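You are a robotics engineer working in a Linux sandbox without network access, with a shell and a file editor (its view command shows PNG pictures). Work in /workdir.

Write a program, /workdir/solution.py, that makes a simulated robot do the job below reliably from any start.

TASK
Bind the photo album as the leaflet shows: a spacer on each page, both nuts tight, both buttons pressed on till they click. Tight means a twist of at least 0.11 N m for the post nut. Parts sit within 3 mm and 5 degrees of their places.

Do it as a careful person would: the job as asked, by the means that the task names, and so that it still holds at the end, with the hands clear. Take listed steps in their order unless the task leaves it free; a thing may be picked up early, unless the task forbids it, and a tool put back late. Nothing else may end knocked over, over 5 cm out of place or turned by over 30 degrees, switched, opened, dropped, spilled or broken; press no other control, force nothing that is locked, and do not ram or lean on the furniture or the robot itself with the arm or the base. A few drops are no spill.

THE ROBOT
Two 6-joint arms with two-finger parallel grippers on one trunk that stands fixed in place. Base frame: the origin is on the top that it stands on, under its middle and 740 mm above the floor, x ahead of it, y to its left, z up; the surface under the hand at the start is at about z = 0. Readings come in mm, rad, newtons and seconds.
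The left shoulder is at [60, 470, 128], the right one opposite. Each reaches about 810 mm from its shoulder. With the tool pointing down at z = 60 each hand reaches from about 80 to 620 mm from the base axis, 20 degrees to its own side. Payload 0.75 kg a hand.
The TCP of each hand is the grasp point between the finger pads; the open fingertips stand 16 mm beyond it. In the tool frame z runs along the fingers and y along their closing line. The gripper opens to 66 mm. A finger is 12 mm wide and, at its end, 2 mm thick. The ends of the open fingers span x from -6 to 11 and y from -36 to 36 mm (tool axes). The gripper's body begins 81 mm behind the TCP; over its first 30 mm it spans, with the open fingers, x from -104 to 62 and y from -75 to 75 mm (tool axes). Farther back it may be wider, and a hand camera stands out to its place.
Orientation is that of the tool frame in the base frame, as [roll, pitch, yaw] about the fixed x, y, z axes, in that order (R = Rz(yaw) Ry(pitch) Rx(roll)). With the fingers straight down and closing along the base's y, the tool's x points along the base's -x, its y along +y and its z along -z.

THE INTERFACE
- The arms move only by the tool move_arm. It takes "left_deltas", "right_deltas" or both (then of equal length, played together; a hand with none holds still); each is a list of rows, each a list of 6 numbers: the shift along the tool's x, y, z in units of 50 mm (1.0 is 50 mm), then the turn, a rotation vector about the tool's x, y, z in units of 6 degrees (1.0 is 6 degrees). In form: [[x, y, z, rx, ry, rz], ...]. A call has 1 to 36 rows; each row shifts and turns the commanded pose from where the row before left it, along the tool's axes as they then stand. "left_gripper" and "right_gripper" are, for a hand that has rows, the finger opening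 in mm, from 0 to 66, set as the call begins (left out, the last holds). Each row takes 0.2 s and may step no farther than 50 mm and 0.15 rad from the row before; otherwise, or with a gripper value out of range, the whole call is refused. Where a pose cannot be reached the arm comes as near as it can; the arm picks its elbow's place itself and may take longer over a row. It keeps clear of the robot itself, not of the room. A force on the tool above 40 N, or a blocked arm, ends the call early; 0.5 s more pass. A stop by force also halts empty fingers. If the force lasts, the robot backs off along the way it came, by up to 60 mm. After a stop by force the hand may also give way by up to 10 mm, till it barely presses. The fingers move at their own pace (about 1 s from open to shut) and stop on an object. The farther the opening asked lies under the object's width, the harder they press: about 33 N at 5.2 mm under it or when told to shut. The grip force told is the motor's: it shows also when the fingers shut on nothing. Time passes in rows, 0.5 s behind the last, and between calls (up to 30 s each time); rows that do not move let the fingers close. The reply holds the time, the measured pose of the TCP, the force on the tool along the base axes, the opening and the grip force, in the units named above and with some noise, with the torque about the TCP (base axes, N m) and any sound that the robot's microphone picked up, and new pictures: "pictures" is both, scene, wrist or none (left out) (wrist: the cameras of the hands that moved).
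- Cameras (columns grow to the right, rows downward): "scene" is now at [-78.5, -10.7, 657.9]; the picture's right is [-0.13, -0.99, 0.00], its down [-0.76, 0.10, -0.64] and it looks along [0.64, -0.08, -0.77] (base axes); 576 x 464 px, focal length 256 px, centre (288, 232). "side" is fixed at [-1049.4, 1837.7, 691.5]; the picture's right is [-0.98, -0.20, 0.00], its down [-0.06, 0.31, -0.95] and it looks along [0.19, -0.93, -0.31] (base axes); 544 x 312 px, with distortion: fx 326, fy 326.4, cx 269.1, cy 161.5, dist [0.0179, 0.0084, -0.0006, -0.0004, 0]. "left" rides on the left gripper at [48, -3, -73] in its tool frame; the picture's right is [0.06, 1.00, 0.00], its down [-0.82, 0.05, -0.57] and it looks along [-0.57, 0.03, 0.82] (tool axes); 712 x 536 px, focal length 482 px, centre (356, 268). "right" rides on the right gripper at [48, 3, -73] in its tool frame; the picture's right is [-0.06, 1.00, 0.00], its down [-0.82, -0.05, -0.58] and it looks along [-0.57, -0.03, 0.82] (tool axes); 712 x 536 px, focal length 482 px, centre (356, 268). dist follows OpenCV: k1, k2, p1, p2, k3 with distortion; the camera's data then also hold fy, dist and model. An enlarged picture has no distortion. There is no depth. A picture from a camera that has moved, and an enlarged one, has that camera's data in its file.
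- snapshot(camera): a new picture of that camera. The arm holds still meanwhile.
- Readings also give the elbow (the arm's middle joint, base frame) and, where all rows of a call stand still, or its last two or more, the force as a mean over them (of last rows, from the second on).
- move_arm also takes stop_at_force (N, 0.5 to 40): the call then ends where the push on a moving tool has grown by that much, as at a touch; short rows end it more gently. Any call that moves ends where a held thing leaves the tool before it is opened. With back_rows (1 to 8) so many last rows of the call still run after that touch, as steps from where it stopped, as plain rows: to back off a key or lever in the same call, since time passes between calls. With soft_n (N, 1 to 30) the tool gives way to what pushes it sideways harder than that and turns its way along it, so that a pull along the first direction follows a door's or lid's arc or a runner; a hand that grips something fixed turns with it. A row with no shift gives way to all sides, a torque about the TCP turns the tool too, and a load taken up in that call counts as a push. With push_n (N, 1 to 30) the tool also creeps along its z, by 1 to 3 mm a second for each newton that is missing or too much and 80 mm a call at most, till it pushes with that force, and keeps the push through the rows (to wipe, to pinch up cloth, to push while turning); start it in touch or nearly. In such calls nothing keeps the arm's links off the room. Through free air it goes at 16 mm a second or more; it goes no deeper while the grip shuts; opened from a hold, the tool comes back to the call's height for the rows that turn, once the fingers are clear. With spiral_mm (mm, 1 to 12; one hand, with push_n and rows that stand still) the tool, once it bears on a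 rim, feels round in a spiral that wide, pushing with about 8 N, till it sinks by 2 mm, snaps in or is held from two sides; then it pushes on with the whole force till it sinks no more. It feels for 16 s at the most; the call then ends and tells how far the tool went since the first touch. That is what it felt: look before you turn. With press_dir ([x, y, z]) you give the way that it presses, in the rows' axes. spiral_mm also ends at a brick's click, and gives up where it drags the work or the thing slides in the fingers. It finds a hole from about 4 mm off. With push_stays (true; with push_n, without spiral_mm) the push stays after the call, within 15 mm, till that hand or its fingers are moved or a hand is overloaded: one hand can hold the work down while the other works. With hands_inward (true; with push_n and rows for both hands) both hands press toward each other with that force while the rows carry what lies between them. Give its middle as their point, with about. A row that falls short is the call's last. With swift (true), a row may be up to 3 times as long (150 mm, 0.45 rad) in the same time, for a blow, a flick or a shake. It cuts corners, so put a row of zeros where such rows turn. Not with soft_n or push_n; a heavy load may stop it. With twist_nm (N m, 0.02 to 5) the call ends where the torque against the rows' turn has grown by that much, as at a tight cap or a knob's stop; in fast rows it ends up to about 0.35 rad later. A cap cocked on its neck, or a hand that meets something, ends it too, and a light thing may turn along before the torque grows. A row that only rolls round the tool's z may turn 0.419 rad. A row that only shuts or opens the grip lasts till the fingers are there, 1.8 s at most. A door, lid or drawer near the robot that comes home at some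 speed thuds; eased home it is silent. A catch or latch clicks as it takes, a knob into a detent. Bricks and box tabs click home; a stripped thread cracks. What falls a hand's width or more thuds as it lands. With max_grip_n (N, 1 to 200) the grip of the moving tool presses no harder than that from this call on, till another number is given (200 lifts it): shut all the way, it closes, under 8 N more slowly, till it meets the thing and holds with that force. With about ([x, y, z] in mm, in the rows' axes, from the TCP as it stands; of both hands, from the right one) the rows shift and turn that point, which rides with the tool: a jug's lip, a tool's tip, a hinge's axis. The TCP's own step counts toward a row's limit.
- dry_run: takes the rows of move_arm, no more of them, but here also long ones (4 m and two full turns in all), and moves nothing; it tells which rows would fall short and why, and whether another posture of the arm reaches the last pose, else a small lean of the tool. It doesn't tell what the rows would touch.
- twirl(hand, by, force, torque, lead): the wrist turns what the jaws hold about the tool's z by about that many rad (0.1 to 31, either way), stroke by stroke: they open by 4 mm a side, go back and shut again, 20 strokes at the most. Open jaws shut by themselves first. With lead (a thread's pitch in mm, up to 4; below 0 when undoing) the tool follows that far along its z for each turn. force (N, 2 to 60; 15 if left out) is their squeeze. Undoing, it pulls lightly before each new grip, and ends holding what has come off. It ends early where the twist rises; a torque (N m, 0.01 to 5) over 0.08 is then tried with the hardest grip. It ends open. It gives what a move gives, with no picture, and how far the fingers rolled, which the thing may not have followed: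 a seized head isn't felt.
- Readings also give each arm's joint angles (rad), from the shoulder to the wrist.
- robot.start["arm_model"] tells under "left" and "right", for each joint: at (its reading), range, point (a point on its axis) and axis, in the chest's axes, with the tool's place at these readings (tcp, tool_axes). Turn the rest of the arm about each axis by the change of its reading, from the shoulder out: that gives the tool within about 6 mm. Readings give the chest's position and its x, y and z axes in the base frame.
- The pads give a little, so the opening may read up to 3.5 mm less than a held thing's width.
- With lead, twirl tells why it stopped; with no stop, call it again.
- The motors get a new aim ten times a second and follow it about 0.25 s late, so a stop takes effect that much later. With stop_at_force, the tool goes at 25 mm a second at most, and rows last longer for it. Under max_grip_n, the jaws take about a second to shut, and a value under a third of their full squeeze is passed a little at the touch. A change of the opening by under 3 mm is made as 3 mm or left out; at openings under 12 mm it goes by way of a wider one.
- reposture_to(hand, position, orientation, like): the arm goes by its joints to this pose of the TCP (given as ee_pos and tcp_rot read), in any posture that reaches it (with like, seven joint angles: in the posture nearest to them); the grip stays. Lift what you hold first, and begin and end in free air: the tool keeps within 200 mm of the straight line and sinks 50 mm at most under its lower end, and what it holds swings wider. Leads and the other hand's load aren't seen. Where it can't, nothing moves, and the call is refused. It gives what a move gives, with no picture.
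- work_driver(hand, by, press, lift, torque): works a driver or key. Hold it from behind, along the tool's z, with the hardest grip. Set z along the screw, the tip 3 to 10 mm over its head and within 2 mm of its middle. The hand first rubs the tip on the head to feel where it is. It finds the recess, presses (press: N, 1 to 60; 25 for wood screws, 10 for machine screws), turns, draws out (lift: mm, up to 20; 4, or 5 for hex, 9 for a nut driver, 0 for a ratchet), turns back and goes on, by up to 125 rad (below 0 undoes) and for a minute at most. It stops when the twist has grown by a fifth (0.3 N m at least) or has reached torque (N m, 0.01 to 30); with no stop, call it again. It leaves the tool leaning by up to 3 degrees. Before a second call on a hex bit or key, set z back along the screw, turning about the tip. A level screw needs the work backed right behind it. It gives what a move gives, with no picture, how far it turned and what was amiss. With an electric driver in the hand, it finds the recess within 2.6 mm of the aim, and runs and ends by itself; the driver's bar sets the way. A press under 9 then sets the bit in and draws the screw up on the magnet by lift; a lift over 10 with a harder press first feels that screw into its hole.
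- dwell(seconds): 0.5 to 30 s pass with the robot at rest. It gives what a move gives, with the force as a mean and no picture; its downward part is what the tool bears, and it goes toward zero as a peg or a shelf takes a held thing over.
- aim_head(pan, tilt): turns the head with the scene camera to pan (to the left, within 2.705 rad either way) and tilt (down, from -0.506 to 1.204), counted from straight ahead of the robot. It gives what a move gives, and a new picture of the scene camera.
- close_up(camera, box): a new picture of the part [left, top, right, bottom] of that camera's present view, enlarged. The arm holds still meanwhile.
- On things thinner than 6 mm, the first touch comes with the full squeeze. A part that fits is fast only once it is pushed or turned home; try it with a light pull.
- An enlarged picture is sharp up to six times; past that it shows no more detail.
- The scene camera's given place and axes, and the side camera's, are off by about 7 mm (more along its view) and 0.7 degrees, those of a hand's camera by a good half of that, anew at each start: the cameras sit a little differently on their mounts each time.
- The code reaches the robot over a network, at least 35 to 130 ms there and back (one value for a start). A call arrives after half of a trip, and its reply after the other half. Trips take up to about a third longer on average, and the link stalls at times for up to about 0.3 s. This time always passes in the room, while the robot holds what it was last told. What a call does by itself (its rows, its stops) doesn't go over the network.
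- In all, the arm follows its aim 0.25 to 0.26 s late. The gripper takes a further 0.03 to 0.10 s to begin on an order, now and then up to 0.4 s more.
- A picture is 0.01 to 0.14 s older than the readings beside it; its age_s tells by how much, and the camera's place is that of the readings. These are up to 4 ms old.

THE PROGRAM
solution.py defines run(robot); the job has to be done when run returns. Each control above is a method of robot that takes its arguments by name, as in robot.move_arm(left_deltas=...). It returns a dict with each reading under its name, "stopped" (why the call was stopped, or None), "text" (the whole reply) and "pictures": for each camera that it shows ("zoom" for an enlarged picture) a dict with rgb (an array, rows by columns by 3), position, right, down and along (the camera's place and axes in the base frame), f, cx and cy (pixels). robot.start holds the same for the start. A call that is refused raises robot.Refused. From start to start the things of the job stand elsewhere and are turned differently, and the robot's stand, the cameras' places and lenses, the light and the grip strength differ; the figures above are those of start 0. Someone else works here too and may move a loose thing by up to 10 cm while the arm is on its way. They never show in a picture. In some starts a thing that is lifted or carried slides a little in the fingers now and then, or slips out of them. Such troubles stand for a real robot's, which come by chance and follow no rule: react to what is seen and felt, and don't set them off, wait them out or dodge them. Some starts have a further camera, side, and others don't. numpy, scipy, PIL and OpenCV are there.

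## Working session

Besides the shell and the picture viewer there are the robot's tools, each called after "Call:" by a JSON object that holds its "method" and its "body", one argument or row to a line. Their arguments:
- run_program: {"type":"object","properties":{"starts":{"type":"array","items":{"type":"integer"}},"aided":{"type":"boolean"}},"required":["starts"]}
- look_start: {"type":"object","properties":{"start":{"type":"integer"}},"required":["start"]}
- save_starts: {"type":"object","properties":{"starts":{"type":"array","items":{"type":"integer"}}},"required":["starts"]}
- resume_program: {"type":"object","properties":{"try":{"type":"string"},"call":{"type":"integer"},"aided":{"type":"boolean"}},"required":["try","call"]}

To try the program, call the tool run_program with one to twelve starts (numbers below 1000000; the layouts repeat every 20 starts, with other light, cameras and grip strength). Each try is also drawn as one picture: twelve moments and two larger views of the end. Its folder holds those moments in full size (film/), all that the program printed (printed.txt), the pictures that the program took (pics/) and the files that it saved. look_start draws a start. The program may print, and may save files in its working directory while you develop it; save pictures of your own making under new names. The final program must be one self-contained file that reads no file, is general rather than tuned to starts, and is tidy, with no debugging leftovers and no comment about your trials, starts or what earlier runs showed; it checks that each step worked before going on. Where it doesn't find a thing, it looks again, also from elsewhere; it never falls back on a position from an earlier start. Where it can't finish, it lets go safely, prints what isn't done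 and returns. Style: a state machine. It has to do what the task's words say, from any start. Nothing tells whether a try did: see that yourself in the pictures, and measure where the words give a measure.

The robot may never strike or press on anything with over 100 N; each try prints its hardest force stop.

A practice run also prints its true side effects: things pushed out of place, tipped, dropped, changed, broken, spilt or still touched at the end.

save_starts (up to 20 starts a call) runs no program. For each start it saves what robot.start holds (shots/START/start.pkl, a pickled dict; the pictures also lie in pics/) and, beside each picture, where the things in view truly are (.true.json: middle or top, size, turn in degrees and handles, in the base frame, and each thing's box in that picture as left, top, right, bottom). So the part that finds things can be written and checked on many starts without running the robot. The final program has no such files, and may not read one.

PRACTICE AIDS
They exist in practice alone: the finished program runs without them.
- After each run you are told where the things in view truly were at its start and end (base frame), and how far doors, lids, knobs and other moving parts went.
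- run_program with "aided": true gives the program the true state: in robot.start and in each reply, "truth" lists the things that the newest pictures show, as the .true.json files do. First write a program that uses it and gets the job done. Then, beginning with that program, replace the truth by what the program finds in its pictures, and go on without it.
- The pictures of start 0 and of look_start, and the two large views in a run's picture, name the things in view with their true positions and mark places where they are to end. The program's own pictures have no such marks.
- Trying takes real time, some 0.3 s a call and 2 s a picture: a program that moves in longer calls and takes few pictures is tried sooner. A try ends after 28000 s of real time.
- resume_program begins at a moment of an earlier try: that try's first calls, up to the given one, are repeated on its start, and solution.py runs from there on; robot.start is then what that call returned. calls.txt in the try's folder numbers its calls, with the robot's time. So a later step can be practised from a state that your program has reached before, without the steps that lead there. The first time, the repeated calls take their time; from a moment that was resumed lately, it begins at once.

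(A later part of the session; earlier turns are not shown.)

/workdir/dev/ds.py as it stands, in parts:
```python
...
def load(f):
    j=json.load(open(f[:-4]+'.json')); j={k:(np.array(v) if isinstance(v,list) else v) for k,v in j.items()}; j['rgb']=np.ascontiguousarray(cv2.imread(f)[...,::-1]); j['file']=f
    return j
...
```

```bash
cd /workdir && cat > dev/c5.py <<'E'
import re,glob,sys,pickle,numpy as np
for run in sys.argv[1:]:
  for d in sorted(glob.glob('runs/%s_start*'%run)):
    C=pickle.load(open(d+'/calls.pkl','rb')); st={}
    for l in open(d+'/dbg.txt'):
        m=re.match(r'\[(\d+)\] == (\w+) (.*) clock',l)
        if m: st[int(m[1])]=(m[2],m[3])
    shut=None
    for i,(n,k,r) in enumerate(C):
        if n!='move_arm': continue
        h='left' if 'left_deltas' in k else 'right'
        if h+'_gripper' in k and r[h+'_gripper_force']>5: shut=r
        if r.get('heard') and 'snap' not in str(r['heard']): print('      heard',d[5:],i+1,r['heard'])
        if r['stopped'] and 'left the tool' in r['stopped']:
            s=st[max(j for j in st if j<=i)]
            p=np.array(r[h+'_ee_pos']); key=[w for w in('nut','button','spacer','cover','page') if w in s[1]][0]
            T=[t for t in C[min(i+2,len(C)-1)][2].get('truth') or [] if key in t['name'] and np.hypot(*(t['centre'][:2]-p[:2]))<130]
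            print(d[5:],i+1,s,'dt %.1f'%(r['clock']-shut['clock']),'moved',(p-shut[h+'_ee_pos']).round(),'at',p.round(),[(t['centre'],t['tilt']) for t in T][:3])
E
python3 dev/c5.py 023 024 025 027
```

```text
023_start0 113 ('THREAD', 'the orange page') dt 5.4 moved [  83. -170.   76.] at [353.  97. 104.] [([376.0, -31.0, 24.0], 0), ([319.0, 164.0, 19.0], 18), ([360.0, 222.0, 19.0], 0)]
023_start0 314 ('PICK', 'the purple page') dt 2.6 moved [-1. -0. 24.] at [361. 267.  50.] [([357.0, 223.0, 19.0], 0), ([359.0, 271.0, 8.0], 0)]
023_start101 141 ('PICK', 'the spacer on the orange page') dt 3.6 moved [-1.  4. 83.] at [311. 440. 111.] [([359.0, 467.0, 18.0], 0), ([343.0, 440.0, 18.0], 0)]
023_start101 345 ('PICK', 'the spacer on the purple page') dt 2.3 moved [-1.  2. 22.] at [ 309. -323.   49.] [([355.0, -316.0, 18.0], 0)]
023_start106 234 ('PICK', 'the green page') dt 3.7 moved [-1.  0. 78.] at [ 218. -312.  108.] [([216.0, -278.0, 19.0], 0)]
023_start11 505 ('THREAD', 'the purple page') dt 58.0 moved [   8. -254.   30.] at [373.  12.  56.] [([372.0, -26.0, 27.0], 3), ([373.0, -26.0, 32.0], 3), ([373.0, -26.0, 37.0], 3)]
023_start15 235 ('PICK', 'the green page') dt 3.5 moved [-0. -2. 82.] at [ 241. -347.  110.] [([245.0, -301.0, 19.0], 0)]
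024_start17 504 ('PICK', 'the right nut') dt 1.9 moved [ 2.  1. 28.] at [185.  19.  50.] [([193.0, 17.0, 7.0], 0)]
024_start19 329 ('PICK', 'the front cover') dt 3.4 moved [ 1. -1. 82.] at [ 451. -330.  109.] [([447.0, -287.0, 21.0], 0)]
024_start19 487 ('RUN_DOWN', 'the left nut') dt 3.2 moved [17. -3.  5.] at [412.  29.  76.] [([395.0, 31.0, 59.0], 3)]
025_start33 136 ('PICK', 'the spacer on the orange page') dt 2.1 moved [-0.  0. 24.] at [361. 357.  52.] [([407.0, 356.0, 18.0], 0), ([410.0, 325.0, 18.0], 0)]
025_start33 311 ('PICK', 'the spacer on the purple page') dt 1.9 moved [ 1. -0. 23.] at [ 346. -368.   51.] [([392.0, -371.0, 18.0], 0)]
027_start38 549 ('SET_DOWN', 'the right nut') dt 8.2 moved [  -4. -209.   24.] at [164.  -6.  46.] [([162.0, 44.0, 7.0], 180)]
027_start48 496 ('RUN_DOWN', 'the left nut') dt 7.7 moved [-14. -12.  -3.] at [383.  82.  72.] [([398.0, 81.0, 57.0], 0)]
027_start51 282 ('PICK', 'the purple page') dt 2.1 moved [ 0.  0. 23.] at [365. 268.  50.] [([365.0, 224.0, 19.0], 0), ([365.0, 272.0, 8.0], 0)]
027_start51 344 ('PICK', 'the front cover') dt 2.1 moved [-2.  0. 22.] at [ 442. -340.   51.] [([444.0, -296.0, 21.0], 0)]
027_start53 84 ('PICK', 'the spacer on the red page') dt 3.1 moved [-1.  2. 80.] at [362. 387. 107.] [([390.0, 386.0, 18.0], 0), ([410.0, 355.0, 18.0], 0), ([410.0, 325.0, 18.0], 0)]
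027_start53 97 ('THREAD', 'the spacer on the red page') dt 5.3 moved [  75. -206.   77.] at [418. 182. 104.] [([437.0, 259.0, 19.0], 167)]
```

```bash
cd /workdir; ls; wc -l src/*
```

```text
__pycache__
bak
dev
pics
runs
shots
solution.py
src
start0
v
  107 src/10_geom.py
  117 src/20_shapes.py
  248 src/30_vision.py
   83 src/40_body.py
  249 src/50_arm.py
  284 src/60_scout.py
  435 src/70_binder.py
 1523 total
```

```bash
cd /workdir; cat src/10_geom.py src/20_shapes.py
```

```text
"""Binds the photo album: pages and spacers, the front cover, two nuts and two buttons.

Lengths are in mm and angles in rad. A pose is a 4 x 4 matrix in the base frame.
"""
import itertools
from dataclasses import dataclass
from enum import Enum, auto

import cv2
import numpy as np
from numpy.linalg import inv, norm
from scipy.ndimage import gaussian_filter1d
from scipy.optimize import least_squares
from scipy.spatial.transform import Rotation

DEG = np.pi / 180
UP = np.array([0.0, 0.0, 1.0])


class Setback(Exception):
    """A step has not worked."""


class OutOfReach(Setback):
    def __init__(self, hand):
        super().__init__('a place is out of the reach of the %s hand' % hand)


# ---------------------------------------------------------------- poses

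def pose_of(position=(0, 0, 0), rotation=np.eye(3)):
    pose = np.eye(4)
    pose[:3, :3], pose[:3, 3] = rotation, position
    return pose


def rotation_of(vector):
    return cv2.Rodrigues(np.asarray(vector, float))[0]


def rotvec_of(rotation):
    return Rotation.from_matrix(rotation[:3, :3]).as_rotvec()


def shift(x=0, y=0, z=0):
    return pose_of((x, y, z))


def turn(x=0, y=0, z=0):
    return pose_of(rotation=rotation_of((x, y, z)))


def step_pose(step):
    """The pose of six numbers: a shift and a rotation vector."""
    return pose_of(step[:3], rotation_of(step[3:]))


def step_between(a, b):
    """The six numbers that lead from pose a to pose b, in the axes of a."""
    relative = inv(a) @ b
    return np.r_[relative[:3, 3], rotvec_of(relative)]


def apply(pose, points):
    return np.asarray(points, float) @ pose[:3, :3].T + pose[:3, 3]


def nearest_rotation(matrix):
    u, _, vt = np.linalg.svd(matrix)
    return u @ vt


def level(position, yaw=0.0):
    """The pose of a thing that lies flat."""
    return pose_of(position) @ turn(z=yaw)


def pointing_down(position, yaw):
    """The pose of a tool with its fingers straight down and its x along the given bearing."""
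    return level(position, yaw) @ np.diag([1.0, -1.0, -1.0, 1.0])


def yaw_of(pose):
    return np.arctan2(pose[1, 0], pose[0, 0])


def tilt_of(pose):
    return np.arccos(np.clip(pose[2, 2], -1, 1))


def wrapped(angle):
    return (angle + np.pi) % (2 * np.pi) - np.pi


def levelled(pose):
    return level(pose[:3, 3], yaw_of(pose))


def apart(a, b):
    """How far two poses lie from each other, seen from above."""
    return norm(a[:2, 3] - b[:2, 3])


def spread(across, height, tilt, yaw):
    """Standard deviations of the six numbers of a step."""
    return np.array([across, across, height, tilt * DEG, tilt * DEG, yaw * DEG], float)


# ---------------------------------------------------------------- the things

COLOURS = {
    'white': (215, 207, 190), 'kraft': (155, 123, 82), 'brass': (208, 170, 76),
    'red': (166, 50, 52), 'orange': (210, 122, 45), 'yellow': (203, 160, 42), 'green': (87, 140, 72),
    'purple': (100, 65, 125), 'teal': (58, 146, 144),
}
PAGE_COLOURS = ('red', 'orange', 'yellow', 'green', 'purple')      # in the leaflet's order
HOLE_X, HOLE_Y = 60.0, 22.0     # the holes and posts, from the middle of a page
STUD_X, STUD_Y = 58.0, -11.0    # the studs, from the middle of the cover
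BUTTON_HOLES = 3.8              # the four holes in a button's face, from its middle
BACK_Z, POST_Z = 22.0, 60.0     # heights of the back cover's face and of the post tips
COVER_Z, STUD_Z = 51.0, 55.5    # heights of the front cover's face on the pile and of its studs
BOARD_Z, RACK_Z = 8.0, 16.5     # heights of the boards and of the racks on them
ALL_ROUND = np.arange(0, 360, 5) * DEG


def edge_row(point, outward, span, white=False, facing=(-1, 1), key=False):
    """One place on an edge.

    outward leads off the thing's colour (off white, if white), span is half of the stretch that is
    read, and the edge shows while the sine at which it faces the camera lies within facing. Key
    places are those that fix where the thing is along its length.
    """
    return np.r_[point, outward, span * np.cross(outward, UP), white, facing, key]


def rectangle(x, y, z, half_x, half_y, sign=1, pitch=7.0, **kind):
    rows = []
    for side in (1, -1):
        for u in np.linspace(4 - half_x, half_x - 4, int(2 * half_x / pitch)):
            rows.append(edge_row((x + u, y + side * half_y, z), (0, side * sign, 0), 2.5, **kind))
        for v in np.linspace(4 - half_y, half_y - 4, max(3, int(2 * half_y / pitch))):
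            rows.append(edge_row((x + side * half_x, y + v, z), (side * sign, 0, 0), 2.0, **kind))
    return rows


def circle(x, y, z, radius, count, sign=1, **kind):
    ways = [np.array([np.cos(a), np.sin(a), 0]) for a in np.arange(count) * 2 * np.pi / count]
    return [edge_row((x, y, z) + radius * way, sign * way, 0.12 * radius, **kind) for way in ways]


class Shape:
    """The edges of a thing and its coloured face.

    The origin is the middle of that face, and shading tells how far its tone may differ at an edge.
    The edges of a glossy thing are told by hue alone.
    """

    def __init__(self, rows, covers, length, width, height, hole_y=HOLE_Y, shading=0.6, glossy=False):
        rows = np.array(rows)
        self.points, self.outward, self.span = rows[:, 0:3], rows[:, 3:6], rows[:, 6:9]
        self.white, self.facing, self.key = rows[:, 9] > 0, rows[:, 10:12], rows[:, 12] > 0
        self.covers, self.length, self.width, self.height = covers, length, width, height
        self.round, self.shading, self.glossy = length == width, shading, glossy
        self.yaws = [0.0] if self.round else ALL_ROUND
        self.holes = np.array([(0, 0, -height)] if self.round else [(x, hole_y, -height) for x in (-HOLE_X, HOLE_X)])
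        x, y = np.meshgrid(np.arange(-84, 85, 2.0), np.arange(-28, 29, 2.0))
        inner = np.all([covers(x + dx, y + dy) for dx in (-1.5, 1.5) for dy in (-1.5, 1.5)], axis=0)
        self.face = np.c_[x[inner], y[inner], 0 * x[inner]]

    def distance(self, x, y):
        """How far points lie outside the outline."""
        if self.round:
            return np.hypot(x, y) - self.width / 2
        return np.maximum(abs(x) - self.length / 2, abs(y) - self.width / 2)

    def beyond(self, pose, points):
        """How far points lie outside the outline of the thing at that pose."""
        local = apply(inv(pose), points)
        return self.distance(local[..., 0], local[..., 1])

    def stencil(self, yaw, u, v):
        """Weights on the grid u, v that tell the face, turned by yaw, from what is around it."""
        x, y = u * np.cos(yaw) + v * np.sin(yaw), v * np.cos(yaw) - u * np.sin(yaw)
        face = self.covers(x, y)
        rest = ~face & (self.distance(x, y) < 6)
        weights = face / face.sum() - rest / rest.sum()
        for hole_x, hole_y, _ in self.holes if self.key.any() and not self.round else ():
            from_hole = np.hypot(x - hole_x, y - hole_y)
            hole, rim = from_hole < 3, (from_hole > 4) & (from_hole < 6.5)
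            weights += 0.15 * (rim / rim.sum() - hole / hole.sum())
        return weights.astype(np.float32)


def within(x, y, half_x, half_y):
    return (abs(x) <= half_x) & (abs(y) <= half_y)


def punched(half_width, hole_y):
    rows = rectangle(0, 0, 0, 85, half_width, pitch=5, facing=(-1, 0.08))
    for side in (1, -1):
        rows += circle(side * HOLE_X, hole_y, 0, 3.0, 24, sign=-1, facing=(-1, 0.1), key=True)
    return rows


def photos():
    rows = []
    for x in (-54, 0, 54):
        rows += rectangle(x, -6.5, 3, 24, 18.5, pitch=9, white=True)
        rows += rectangle(x, -6.5, 3, 22.5, 17, pitch=9, sign=-1, white=True)
    return rows


BACK = Shape(rectangle(0, 0, 0, 85, 29, pitch=5), lambda x, y: within(x, y, 85, 29), 170, 58, 4.0, shading=0.3)
PAGE = Shape(punched(29, HOLE_Y) + photos(),
             lambda x, y: within(x, y, 85, 29) & ~within(x, y + 6.5, 78, 18.5), 170, 58, 2.0)
COVER = Shape(punched(29, HOLE_Y) + rectangle(0, -7, 0, 32, 12, pitch=4, white=True),
              lambda x, y: within(x, y, 85, 29) & ~within(x, y + 7, 32, 12), 170, 58, 4.0)
SPACER = Shape(punched(7, 0), lambda x, y: within(x, y, 85, 7), 170, 14, 3.0, hole_y=0.0)
NUT = Shape(circle(0, 0, 0, 9.75, 36) + circle(0, 0, -10, 9.75, 36, facing=(0.2, 1))
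            + circle(0, 0, 0, 2.7, 16, sign=-1, key=True),
            lambda x, y: (np.hypot(x, y) <= 10) & (np.hypot(x, y) > 2.7), 20, 20, 13.0)
BUTTON = Shape(circle(0, 0, 0, 12.6, 48, facing=(-1, 0)) + circle(0, 0, -4, 12.55, 48, facing=(0, 0.56))
               + circle(0, 0, -10.3, 9, 32, facing=(0.62, 1)),
               lambda x, y: np.hypot(x, y) <= 13, 26, 26, 10.3, glossy=True)
```

```bash
cd /workdir; cat src/30_vision.py src/40_body.py
```

```text
# ---------------------------------------------------------------- seeing

def tone(rgb):
    """Colours as two logarithmic ratios and a lightly weighted brightness."""
    log = np.log(np.asarray(rgb, np.float32) + 12)
    return np.stack([log[..., 0] - log[..., 1], log[..., 2] - log[..., 1], 0.35 * log.mean(-1)], -1)


def colour_name(seen):
    """The sheets' colour that a tone is nearest to; the bright ones are told apart by hue alone."""
    hues = {name: tone(COLOURS[name])[:2] for name in PAGE_COLOURS + ('teal',)}
    if norm(seen[:2] - tone(COLOURS['kraft'])[:2]) < 0.27:
        return 'kraft'
    return max(hues, key=lambda name: seen[:2] @ hues[name] / norm(hues[name]))


def camera_pose(picture):
    axes = np.c_[picture['right'], picture['down'], picture['along']]
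    return pose_of(picture['position'], nearest_rotation(axes))


class View:
    """A picture with the pose of its camera, its colour cast and the parts that the fingers hide."""

    def __init__(self, picture, pose, cast=np.zeros(3)):
        self.rgb = np.asarray(picture['rgb'], np.float32)
        self.pose, self.cast, self.focal = pose, cast, float(picture['f'])
        self.centre = np.array([picture['cx'], picture['cy']], float) - 0.5
        self.clear = np.ones(self.rgb.shape[:2], np.float32)

    def project(self, points):
        local = apply(inv(self.pose), points)
        return self.centre + self.focal * local[..., :2] / np.maximum(local[..., 2:], 1.0)

    @staticmethod
    def read(image, pixels):
        grid = np.clip(pixels, -9, 9999).reshape(len(pixels), -1, 2).astype(np.float32)
        values = cv2.remap(image, grid, None, cv2.INTER_LINEAR)
        return values.reshape(pixels.shape[:-1] + image.shape[2:])

    def shows(self, pixels):
        return self.read(self.clear, pixels) > 0.99

    def hide(self, points):
        outline = cv2.convexHull(self.project(points).round().astype(np.int32))
        cv2.fillConvexPoly(self.clear, outline, 0)

    def expected(self, colour):
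        return tone(COLOURS[colour]) + self.cast

    def tone_at(self, points):
        """The middling tone at those of the points that show, or None."""
        pixels = self.project(points)
        pixels = pixels[self.shows(pixels)]
        return tone(np.median(self.read(self.rgb, pixels), 0)) if len(pixels) > 5 else None


@dataclass
class Sighting:
    pose: np.ndarray
    support: float = 0.0        # share of the edges in view that were found where they belong
    count: int = 0              # how many these are
    keys: float = 0.0           # that share among the key edges
    colour: str = None          # the sheets' colour that is nearest to its face's
    information: np.ndarray = None

    def sure(self, support=0.65, count=25):
        return self.support >= support and self.count >= count


def trace_edges(view, shape, pose, ink, radius):
    """Looks across each edge of the shape, radius pixels either way.

    Gives the rows in view, for each the pixel of its edge and the normal there, and which were found.
    """
    points = apply(pose, shape.points)
    outward, span = shape.outward @ pose[:3, :3].T, shape.span @ pose[:3, :3].T
    to_eye = view.pose[:3, 3] - points
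    facing = (outward * to_eye).sum(1) / norm(to_eye, axis=1)
    pixels = view.project(points)
    along = view.project(points + span) - pixels
    rows = np.flatnonzero((facing >= shape.facing[:, 0]) & (facing <= shape.facing[:, 1])
                          & view.shows(pixels + along) & view.shows(pixels - along))
    if len(rows) == 0:
        return rows, pixels[rows], pixels[rows], rows > 0
    pixels, along = pixels[rows], along[rows]
    normal = along[:, ::-1] * (-1, 1) / norm(along, axis=1)[:, None]
    normal *= np.sign(((view.project(points[rows] + 0.1 * outward[rows]) - pixels) * normal).sum(1))[:, None]
    offsets = np.arange(-radius - 3, radius + 3.01, 0.5)
    lines = pixels[:, None] + offsets[:, None] * normal[:, None]
    strips = lines[:, :, None] + np.linspace(-1, 1, 7)[:, None] * along[:, None, None]
    profile = np.median(view.read(view.rgb, strips), 2)
    inks = np.where(shape.white[rows, None], view.expected('white'), ink)
    if shape.glossy:
        signal = 300 * profile / (profile.sum(2, keepdims=True) + 10)
        foreign = 0.6 * norm((tone(profile) - inks[:, None])[..., :2], axis=2)
    else:
        signal, foreign = profile ** 2 / 255, norm(tone(profile) - inks[:, None], axis=2)
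    slope = norm(gaussian_filter1d(signal, 1.6, axis=1, order=1), axis=2)
    inner, outer = np.roll(foreign, 4, 1), np.roll(foreign, -4, 1)
    visible = view.shows(lines)
    score = slope * np.exp(-(inner / 0.35) ** 2 - 0.5 * (offsets / radius) ** 2) * (outer > inner + 0.02)
    score *= (slope >= np.roll(slope, 1, 1)) & (slope > np.roll(slope, -1, 1))
    score *= np.roll(visible, 5, 1) & np.roll(visible, -5, 1) & (abs(offsets) <= radius)
    each, best = np.arange(len(rows)), score.argmax(1).clip(1, len(offsets) - 2)
    before, peak, after = (slope[each, best + k] for k in (-1, 0, 1))
    offset = offsets[best] - 0.15 + 0.25 * (before - after) / np.minimum(before - 2 * peak + after, -1e-6)
    found = (score[each, best] > 0.8) & (inner[each, best] < shape.shading)
    return rows, pixels + offset[:, None] * normal, normal, found


def edge_errors(view, pose, points, pixels, normals):
    """Distances in pixels of the projected points from their edges, and their slopes by a step of the pose."""
    to_camera = inv(view.pose) @ pose
    local = apply(to_camera, points)
    depth = np.maximum(local[:, 2:], 1.0)
    errors = ((view.centre + view.focal * local[:, :2] / depth - pixels) * normals).sum(1)
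    pull = np.c_[normals, -(normals * local[:, :2] / depth).sum(1)] * view.focal / depth @ to_camera[:3, :3]
    return errors, np.c_[pull, np.cross(points, pull)]


def fit_shape(views, shape, colour, guess, sigma, reach=3.0):
    """Fits the shape's edges to the views, from a guess that is good to about reach mm."""
    pose = guess
    widest = np.clip(reach * views[0].focal / norm(guess[:3, 3] - views[0].pose[:3, 3]), 3, 60)
    for radius in [widest] + [widest * 0.6 ** k for k in range(7) if widest * 0.6 ** k > 3] + [3, 2.5]:
        inks = [(view, view.tone_at(apply(pose, shape.face))) for view in views]
        inks = [(view, ink) for view, ink in inks if ink is not None]
        traces = [(view, *trace_edges(view, shape, pose, view.expected(colour) if shape.glossy else ink, radius))
                  for view, ink in inks]
        if sum(trace[4].sum() for trace in traces) < 10:
            return Sighting(guess)
        keys = np.concatenate([shape.key[trace[1]] for trace in traces])
        found = np.concatenate([trace[4] for trace in traces])
        for scale in np.maximum(radius / np.array([2, 3, 5, 8, 8]), 0.4):
            parts = [edge_errors(view, pose, shape.points[rows], pixels, normals)
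                     for view, rows, pixels, normals, _ in traces]
            errors, slopes = (np.concatenate(part) for part in zip(*parts))
            weights = found * (1 + keys) / (scale ** 2 + errors ** 2)
            information = slopes.T @ (slopes * weights[:, None])
            pull = slopes.T @ (weights * errors) + step_between(guess, pose) / sigma ** 2
            pose = pose @ step_pose(-np.linalg.solve(information + np.diag(sigma ** -2), pull))
    good = found & (abs(errors) < (1.2 if len(views) == 1 else 1.8))
    return Sighting(pose, good.mean(), good.sum(), good[keys].mean() if keys.any() else 1.0,
                    colour_name(np.mean([ink - view.cast for view, ink in inks], 0)), information)


def best_fit(views, shape, colour, guesses, sigma, reach):
    """The best of the fits from several guesses."""
    best = Sighting(np.eye(4))
    for guess in guesses:
        best = max(best, fit_shape(views, shape, colour, guess, sigma, reach), key=lambda fit: fit.support * fit.count)
        if best.sure(0.9):
            break
    return best


def propose(views, shape, colour, low, high, z, yaws, most=1, least=0.1, ignored=()):
    """Poses at height z, between the corners low and high, where the thing's colour has its outline.

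    least is the lowest score that counts; ignored lists shapes with their poses, on which nothing is sought.
    """
    cell = 1.0 if shape.round else 1.5
    reach = int((np.hypot(shape.length, shape.width) / 2 + 6) / cell)
    xs, ys = (np.arange(low[i] - reach * cell, high[i] + reach * cell, cell) for i in (0, 1))
    grid = np.stack(np.meshgrid(xs, ys, [z], indexing='ij'), -1)[:, :, 0]
    likeness, seen = np.zeros(grid.shape[:2], np.float32), np.zeros(grid.shape[:2], bool)
    for view in views:
        pixels = view.project(grid)
        blur = max(0.3, 0.5 * cell * view.focal / norm(view.pose[:3, 3] - grid.mean((0, 1))))
        shows = view.shows(pixels)
        tones = tone(view.read(cv2.GaussianBlur(view.rgb, (0, 0), blur), pixels)[shows])
        foreign = norm(tones - view.expected(colour), axis=1) / (0.2 if colour in ('kraft', 'white') else 0.4)
        likeness[shows] = np.maximum(likeness[shows], np.exp(-foreign ** 2))
        seen |= shows
    likeness[~seen] = 0.2
    for other, pose in ignored:
        likeness[other.beyond(pose, grid) < 5] = 0
    u, v = cell * np.mgrid[-reach:reach + 1, -reach:reach + 1]
    scores = [cv2.filter2D(likeness, -1, shape.stencil(yaw, u, v))[reach:-reach, reach:-reach] for yaw in yaws]
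    best, which = np.max(scores, 0), np.argmax(scores, 0)
    grid, proposals = grid[reach:-reach, reach:-reach], []
    while len(proposals) < most and best.max() > least:
        at = np.unravel_index(best.argmax(), best.shape)
        proposals.append(level(grid[at], yaws[which[at]]))
        best[shape.beyond(proposals[-1], grid) < 8] = 0
    return proposals


def dark_holes(view, pose):
    """Where the four holes of a button seem to lie in the plane of the pose, in order round their middle."""
    cell = 0.1
    grid = np.stack(np.meshgrid(*[np.arange(-8, 8, cell)] * 2, [0], indexing='ij'), -1)[:, :, 0]
    face = np.log(view.read(view.rgb, view.project(apply(pose, grid))).sum(-1) + 30)
    dark = cv2.GaussianBlur(face, (0, 0), 1.6 / cell) - cv2.GaussianBlur(face, (0, 0), 0.7 / cell)
    dark[norm(grid, axis=2) > 7.5] = 0
    holes = []
    for _ in range(4):
        distance = norm(grid - grid[np.unravel_index(dark.argmax(), dark.shape)], axis=2)
        weights = np.maximum(dark - 0.4 * dark.max(), 1e-9) * (distance < 2)
        holes.append(np.average(grid.reshape(-1, 3), 0, weights.ravel()))
        dark[distance < 3] = 0
    ways = holes - np.mean(holes, 0)
    return apply(pose, holes)[np.argsort(np.arctan2(ways[:, 1], ways[:, 0]))]


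def button_pose(views, pose):
    """A button's pose from its holes, which tell its lean better than its outline; None if they do not show."""
    sights = []
    for view in views:
        eye, holes = view.pose[:3, 3], dark_holes(view, pose)
        square = np.allclose(norm(holes - holes.mean(0), axis=1), BUTTON_HOLES, atol=1.2)
        if square and view.shows(view.project(holes)).all():
            first = sights[0][1] if sights else holes
            holes = min((np.roll(holes, count, 0) for count in range(4)), key=lambda holes: norm(holes - first))
            sights.append((eye, holes))
    if len(sights) < 2:
        return None
    points = []
    for index in range(4):
        rays = [(holes[index] - eye) / norm(holes[index] - eye) for eye, holes in sights]
        across = [np.eye(3) - np.outer(ray, ray) for ray in rays]
        points.append(np.linalg.solve(sum(across), sum(each @ eye for each, (eye, _) in zip(across, sights))))
    first, second = points[0] - points[2], points[1] - points[3]
    if not np.allclose([norm(first), norm(second), norm(first + second) / np.sqrt(2)], 2 * BUTTON_HOLES, atol=0.5):
        return None
    return pose_of(np.mean(points, 0), nearest_rotation(np.c_[first, second, np.cross(first, second)]))


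def hues_at(views, points):
    """The hue at each of the points in each of the views; NaN where it does not show."""
    hues = []
    for view in views:
        pixels = view.project(points)
        seen = tone(view.read(cv2.GaussianBlur(view.rgb, (0, 0), 1.0), pixels)) - view.cast
        hues.append(np.where(view.shows(pixels)[..., None], seen[..., :2], np.nan))
    return np.ma.masked_invalid(hues)


def commonest(hues):
    return np.ma.median(hues.reshape(-1, 2), 0).filled(0)


def clutter(hues, bare):
    """For each row of points, how much its hues differ from that of bare ground."""
    strange = np.ma.minimum(((hues - bare) ** 2).sum(-1), 0.4 ** 2)
    return np.sqrt(strange.mean(0).filled(0.2 ** 2).mean(1))

# ---------------------------------------------------------------- what the arm's readings mean

JOINTS = [0, 1, 3, 4, 5, 6]


class Chain:
    """The arm's kinematics as its readings have them."""

    def __init__(self, start, hand):
        model = start['arm_model'][hand]
        chest = pose_of(start['chest position'], nearest_rotation(np.array(start['chest axes'], float).T))
        self.zero, self.limits = np.array(model['at'])[JOINTS], np.array(model['range'])[JOINTS]
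        self.points = apply(chest, np.array(model['point'])[JOINTS])
        axes = np.array(model['axis'])[JOINTS] @ chest[:3, :3].T
        self.axes = axes / norm(axes, axis=1)[:, None]
        self.tool = chest @ pose_of(model['tcp'], nearest_rotation(np.array(model['tool_axes']).T))

    def forward(self, angles):
        """The tool's pose, and the points and axes of the joints."""
        pose, points, axes = np.eye(4), [], []
        for point, axis, angle in zip(self.points, self.axes, angles - self.zero):
            points.append(apply(pose, point))
            axes.append(pose[:3, :3] @ axis)
            rotation = rotation_of(axis * angle)
            pose = pose @ pose_of(point - rotation @ point, rotation)
        return pose @ self.tool, np.array(points), np.array(axes)

    def inverse(self, goal, angles, forward=None):
        """The joint angles, near the given ones, that bring the tool to the goal; None if there are none."""
        for _ in range(40):
            pose, points, axes = (forward or self.forward)(angles)
            jacobian = np.r_[np.cross(axes, pose[:3, 3] - points).T, axes.T]
            error = np.r_[goal[:3, 3] - pose[:3, 3], rotvec_of(goal[:3, :3] @ pose[:3, :3].T)]
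            change = np.linalg.lstsq(jacobian, error, rcond=None)[0]
            if abs(change).max() < 1e-6:
                return angles
            angles = angles + change * min(1.0, 0.3 / abs(change).max())
        return None


class Calibration:
    """Where the fingers and the camera truly are at given readings.

    Its numbers are the joints' offsets (6), their sag under weight (4), the error of the camera's
    mount (6) and of the arm's foot (5).
    """
    PRIOR = np.r_[0.03, 0.008, 0.01, 0.05, 0.035, 0.04, [0.003] * 4,
                  [5.0] * 3, [0.005] * 3, 15.0, 15.0, 1.5, 0.004, 0.004]

    def __init__(self, chain, mount):
        self.chain, self.nominal_mount = chain, mount
        self.numbers = np.zeros(len(self.PRIOR))

    def forward(self, angles):
        pose, points, axes = self.chain.forward(angles)
        levers = np.cross(axes, apply(pose, (0, 0, -120)) - points)[1:5, 2] / (-400, -300, -80, -80)
        errors = self.numbers[:6] + np.r_[0, self.numbers[6:10] * levers, 0]
        foot = self.chain.points[0]
        moved = pose_of(foot) @ step_pose(np.r_[self.numbers[16:21], 0]) @ pose_of(-foot)
        pose, points, axes = self.chain.forward(angles + errors)
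        return moved @ pose, points, axes

    def tool(self, angles):
        return self.forward(angles)[0]

    @property
    def mount(self):
        return step_pose(self.numbers[10:16]) @ self.nominal_mount

    def camera(self, angles):
        return self.tool(angles) @ self.mount

    def fit(self, records, album):
        """Fits the numbers to sightings of the back cover, which lies at the pose album; tells each one's misfit."""
        def residuals(scaled):
            self.numbers = scaled * self.PRIOR
            return np.concatenate([scaled] + [weight @ step_between(self.camera(angles) @ seen, album)
                                              for angles, seen, weight in records])

        result = least_squares(residuals, self.numbers / self.PRIOR, loss='soft_l1', f_scale=3)
        return norm(residuals(result.x)[len(result.x):].reshape(-1, 6), axis=1)
```

```bash
cd /workdir; cat src/50_arm.py
```

```text
# ---------------------------------------------------------------- one arm

PLAY = np.array([4.5, 12.0, 7.0, 2.5, 1.5, 3.5]) * 1e-3     # half of each joint's dead band from friction
PAD = np.array([2.5, 0.0, 16.0])    # between the fingertips, in the tool frame
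OPEN = 66.0
WRIST = 200.0       # from the wrist's middle to the TCP
SAFE_Z = 110.0      # at this height the hand clears all that lies on the table
STIFFNESS = 135e3   # N mm for each rad by which shoulder or elbow lags
STILL = np.zeros(6)
ROW_UNITS = np.repeat([50, 6 * DEG], 3)
FINGER = np.array([(-3, -0.5, 17.5), (10, -0.5, 17.5), (10, 3, 17.5), (-6, 0, -2), (13, 0, -2), (-24, 4.5, -50),
                   (27, 4, -50), (27, 45, -40), (-24, 70, -55)])    # a finger's hull, from its pad


def steps_along(poses):
    return np.array([step_between(a, b) for a, b in zip(poses, poses[1:])])


def in_rows(step, pace):
    """The step cut into equal rows that shift by no more than pace."""
    count = int(norm(step[:3]) / pace) + 1
    return [step / count] * count


class Arm:
    """Moves one hand to true poses, against the lag and friction of its joints."""

    def __init__(self, robot, hand):
        self.robot, self.hand = robot, hand
        self.side = 1 if hand == 'left' else -1
        self.chain = Chain(robot.start, hand)
        self.foot = self.chain.points[0]
        self.clicks = 0
        self.drags = []         # N m that the wrist has taken to roll in free air
        self.take(robot.start)
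        self.command = self.read_pose
        self.calibration = Calibration(self.chain, inv(self.read_pose) @ camera_pose(robot.start['pictures'][hand]))
        self.bias, self.cast, self.parked = np.zeros(6), np.zeros(3), False

    def take(self, reply):
        """Takes the readings of a reply."""
        self.reply = reply
        rotation = Rotation.from_euler('xyz', reply[self.hand + '_tcp_rot']).as_matrix()
        self.read_pose = pose_of(reply[self.hand + '_ee_pos'], rotation)
        coarse = np.array(reply[self.hand + '_joint angles'])[JOINTS]
        fine = self.chain.inverse(self.read_pose, coarse)
        self.angles = coarse if fine is None else fine
        self.width, self.squeeze = reply[self.hand + '_gripper_width'], reply[self.hand + '_gripper_force']
        self.force, self.torque = np.array(reply[self.hand + '_wrist_force']), reply[self.hand + '_wrist_torque'][2]
        self.clicks += any(sound in str(reply.get('heard')) for sound in ('snap', 'click'))

    @property
    def pose(self):
        return self.calibration.tool(self.angles)

    @property
    def twist(self):
        """How far the tool can roll forward before its wrist stands in the middle."""
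        return self.side * self.angles[5]

    def holds(self, width):
        return self.squeeze > 3 and -4.5 < self.width - width < 0.6

    def bearing(self, pose):
        return np.arctan2(pose[1, 3] - self.foot[1], pose[0, 3] - self.foot[0])

    def distance(self, pose):
        return norm(pose[:2, 3] - self.foot[:2])

    def twist_at(self, pose):
        return wrapped(yaw_of(pose) - self.bearing(pose) - np.pi)

    def upright(self, position, twist=0.0):
        """The pose with the fingers straight down at this position; untwisted, the camera looks outward."""
        return pointing_down(position, self.bearing(pose_of(position)) + np.pi + twist)

    def around(self, bearing, distance, z, lean=0.0):
        """A pose told from the arm's foot; the bearing counts toward the arm's own side."""
        way = self.side * bearing
        return self.upright(np.r_[self.foot[:2] + distance * np.array([np.cos(way), np.sin(way)]), z]) @ turn(y=lean)

    def angles_for(self, goal):
        """The readings at which the tool is truly at the goal; None if it is out of easy reach."""
        seed = np.array([-self.side * self.bearing(goal), 0.4, 1.3, 0, 1.44, self.side * self.twist_at(goal)])
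        angles = self.chain.inverse(goal, seed, self.calibration.forward)
        margin = np.array([0.1, 0.05, 0.22, 0.1, 0.08, 0.12])
        low, high = self.chain.limits[:, 0] + margin, self.chain.limits[:, 1] - margin
        return angles if angles is not None and np.all((low < angles) & (angles < high)) else None

    def reaches(self, goal):
        return self.angles_for(goal) is not None

    def raised(self, pose, z=SAFE_Z):
        """The pose brought up to the height z, or as far toward it as the arm reaches."""
        poses = (shift(z=rise) @ pose for rise in np.arange(z - pose[2, 3], 0, -8))
        return next((pose for pose in poses if self.reaches(pose)), pose)

    def waypoints(self, start, end, count):
        """Poses from start to end that swing round the arm's foot, with the wrist inside its range."""
        def polar(pose):
            twist = rotvec_of(inv(self.upright(pose[:3, 3])) @ pose)
            return np.r_[self.side * self.bearing(pose), self.distance(pose), pose[2, 3], twist]

        a, b = polar(start), polar(end)
        shares = np.arange(count + 1) / count
        shares = 0.5 * shares + 0.25 * (1 - np.cos(np.pi * shares))
        return [self.around(*point[:3]) @ turn(*point[3:]) for point in a + shares[:, None] * (b - a)]

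    def clears(self, *goals):
        """Whether the hand can go through these poses without meeting the robot's own body."""
        poses = [self.command]
        for goal in goals:
            angles = self.angles_for(goal)
            if angles is None:
                return False
            poses += self.waypoints(poses[-1], self.chain.forward(angles)[0], 6)[1:]
        reply = self.robot.dry_run(**{self.hand + '_deltas': (steps_along(poses) / ROW_UNITS).tolist()})
        return 'fall short' not in reply['text']

    def play(self, steps, grip=None, **options):
        """Plays steps of the commanded pose and keeps track of it; tells why the robot stopped early, or None."""
        self.parked = False
        if grip is not None:
            options[self.hand + '_gripper'] = float(np.clip(grip, 0, OPEN))
        pivot = shift(*options.get('about', ()))
        for first in range(0, len(steps), 36):
            part = np.asarray(steps[first:first + 36], float)
            self.take(self.robot.move_arm(**{self.hand + '_deltas': (part / ROW_UNITS).tolist()}, **options))
            if self.reply['stopped'] or 'out of reach' in self.reply['text']:
                self.command, self.bias = self.read_pose, np.zeros(6)
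                return self.reply['stopped'] or 'out of reach'
            for step in part:
                self.command = self.command @ pivot @ step_pose(step) @ inv(pivot)
        if 'push_n' in options:
            self.command = self.command @ shift(z=step_between(self.command, self.read_pose)[2] + 8)
        return None

    def glide(self, goal, pace=40.0, rest=0, **options):
        """Goes straight to the goal through free air, and learns from where the joints come to rest."""
        before, angles = self.angles, self.angles_for(goal)
        if angles is None:
            raise OutOfReach(self.hand)
        way = np.sign(angles - before) * (abs(angles - before) > 6e-4)
        aim = angles + self.bias + 0.85 * way * PLAY
        for count in itertools.count(1):
            steps = steps_along(self.waypoints(self.command, self.chain.forward(aim)[0], count))
            if norm(steps[:, :3], axis=1).max() <= pace and norm(steps[:, 3:], axis=1).max() <= 0.145:
                break
        stopped = self.play(list(steps) + [STILL] * rest, **options)
        if stopped:
            raise OutOfReach(self.hand) if stopped == 'out of reach' else Setback(stopped)
        lag = aim - self.angles
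        moved = way * (self.angles - before) > 1.5e-3
        self.bias += 0.6 * moved * (lag - way * PLAY - self.bias)
        self.bias += 0.8 * (np.clip(self.bias, lag - PLAY, lag + PLAY) - self.bias)

    def move(self, goal, grip=None, **options):
        """Goes to the goal; by way of the safe height, unless it is close by."""
        if apart(self.pose, goal) > 25 or abs(self.twist_at(goal) - self.twist) > 0.4:
            if self.pose[2, 3] < SAFE_Z - 25:
                self.glide(self.raised(self.pose), pace=25)
            if goal[2, 3] < SAFE_Z - 25:
                self.glide(self.raised(goal), grip=grip)
                options.setdefault('pace', 20)
        self.glide(goal, grip=grip, **options)

    def park(self):
        if not self.parked:
            self.move(pointing_down((250, self.side * 330, 190), np.pi))
            self.parked = True

    def sink(self, goal, point, depth, loose):
        """One step of a steady descent, which also steers the point of the tool to within loose of its place.

        The wrist does the steering, so that no big joint has to reverse.
        """
        lever = self.pose[:3, :3] @ (point + WRIST * UP)
        yaw = UP * np.clip(0.9 * wrapped(yaw_of(goal) - yaw_of(self.pose)), -0.05, 0.05)
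        amiss = -self.offset(goal, point)[:2]
        amiss *= 0.9 * np.clip(norm(amiss) - loose, 0, 6) / max(norm(amiss), 1e-6)
        swing = yaw + np.cross(UP, np.r_[amiss, 0] - np.cross(yaw, lever)) / lever[2]
        wrist = pose_of(apply(self.command, (0, 0, -WRIST)))
        end = shift(z=-depth) @ wrist @ turn(*swing) @ inv(wrist) @ self.command
        count = max(1, round(depth / 3.5))
        stopped = self.play([step_between(self.command, end) / count] * count)
        if stopped:
            raise Setback(stopped)

    def descend(self, goal, point, slack, force=5.0, loose=0.0):
        """Comes down on the goal until the point is within slack of its height, or is held up with the force."""
        height = self.offset(goal, point)[2]
        for _ in range(20):
            if height < slack:
                break
            self.sink(goal, point, np.clip(height / 2.5, 3.0, 7.0), loose)
            before, height = height, self.offset(goal, point)[2]
            D('    sink', self.offset(goal, point), self.force)  #D
            if self.force[2] > force + 5 * (before - height > 1):
                break

    def relief(self):
        """The step that takes up the lag of shoulder and elbow, so that both begin to lift the tool together."""
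        pose, points, axes = self.chain.forward(self.angles)
        levers = np.cross(axes, apply(pose, (0, 0, -WRIST)) - points)[:3]
        lifting = np.sign(np.linalg.lstsq(levers.T, UP, rcond=None)[0])
        change = np.r_[0, (lifting * PLAY[:3] + levers @ self.force / STIFFNESS)[1:], 0, 0.004, 0]
        return step_between(pose, self.chain.forward(self.angles + np.clip(change, -0.06, 0.06))[0])

    def withdraw(self, height, grip=None):
        """Lifts the tool straight out of a touch, until it has risen by the height."""
        end = self.pose[2, 3] + height
        up = np.r_[self.command[2, :3], 0, 0, 0]
        steps = [STILL] * (grip is not None) + in_rows(self.relief(), 30)
        D('    rise from', self.pose[:3, 3], end, self.force, fmt(self.relief()))  #D
        for _ in range(6):
            self.play(steps + in_rows(up * max(end + 2 - self.pose[2, 3], 0), 12), grip)
            D('    rise', self.pose[:3, 3], self.force)  #D
            if self.pose[2, 3] > end - 1:
                break
            steps, grip = [], None

    def roll(self, angle, pace=0.41, **options):
        """Turns the tool about its z; tells why the robot stopped early, or None."""
        count = int(abs(angle) / pace) + 1
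        return self.play([(0, 0, 0, 0, 0, angle / count)] * count, **options)

    def grip(self, opening):
        self.play([STILL] * 4, opening)

    def offset(self, goal, points):
        """How points of the tool frame lie from their places at the goal."""
        return apply(self.pose, points) - apply(goal, points)

    def look(self, goal=None, **options):
        """A view from the goal, or from as near to it as the arm comes."""
        try:
            if goal is None:
                self.play([STILL] * 2, pictures='wrist', **options)
            else:
                self.move(goal, rest=2, pictures='wrist', **options)
        except OutOfReach:
            self.play([STILL] * 2, pictures='wrist')
        if self.hand not in (self.reply.get('pictures') or {}):
            self.take(self.robot.snapshot(camera=self.hand))
        view = View(self.reply['pictures'][self.hand], self.calibration.camera(self.angles), self.cast)
        for side in (1, -1):
            view.hide(apply(self.pose, (FINGER + (0, self.width / 2, 0)) * (1, side, 1)))
        return view
```

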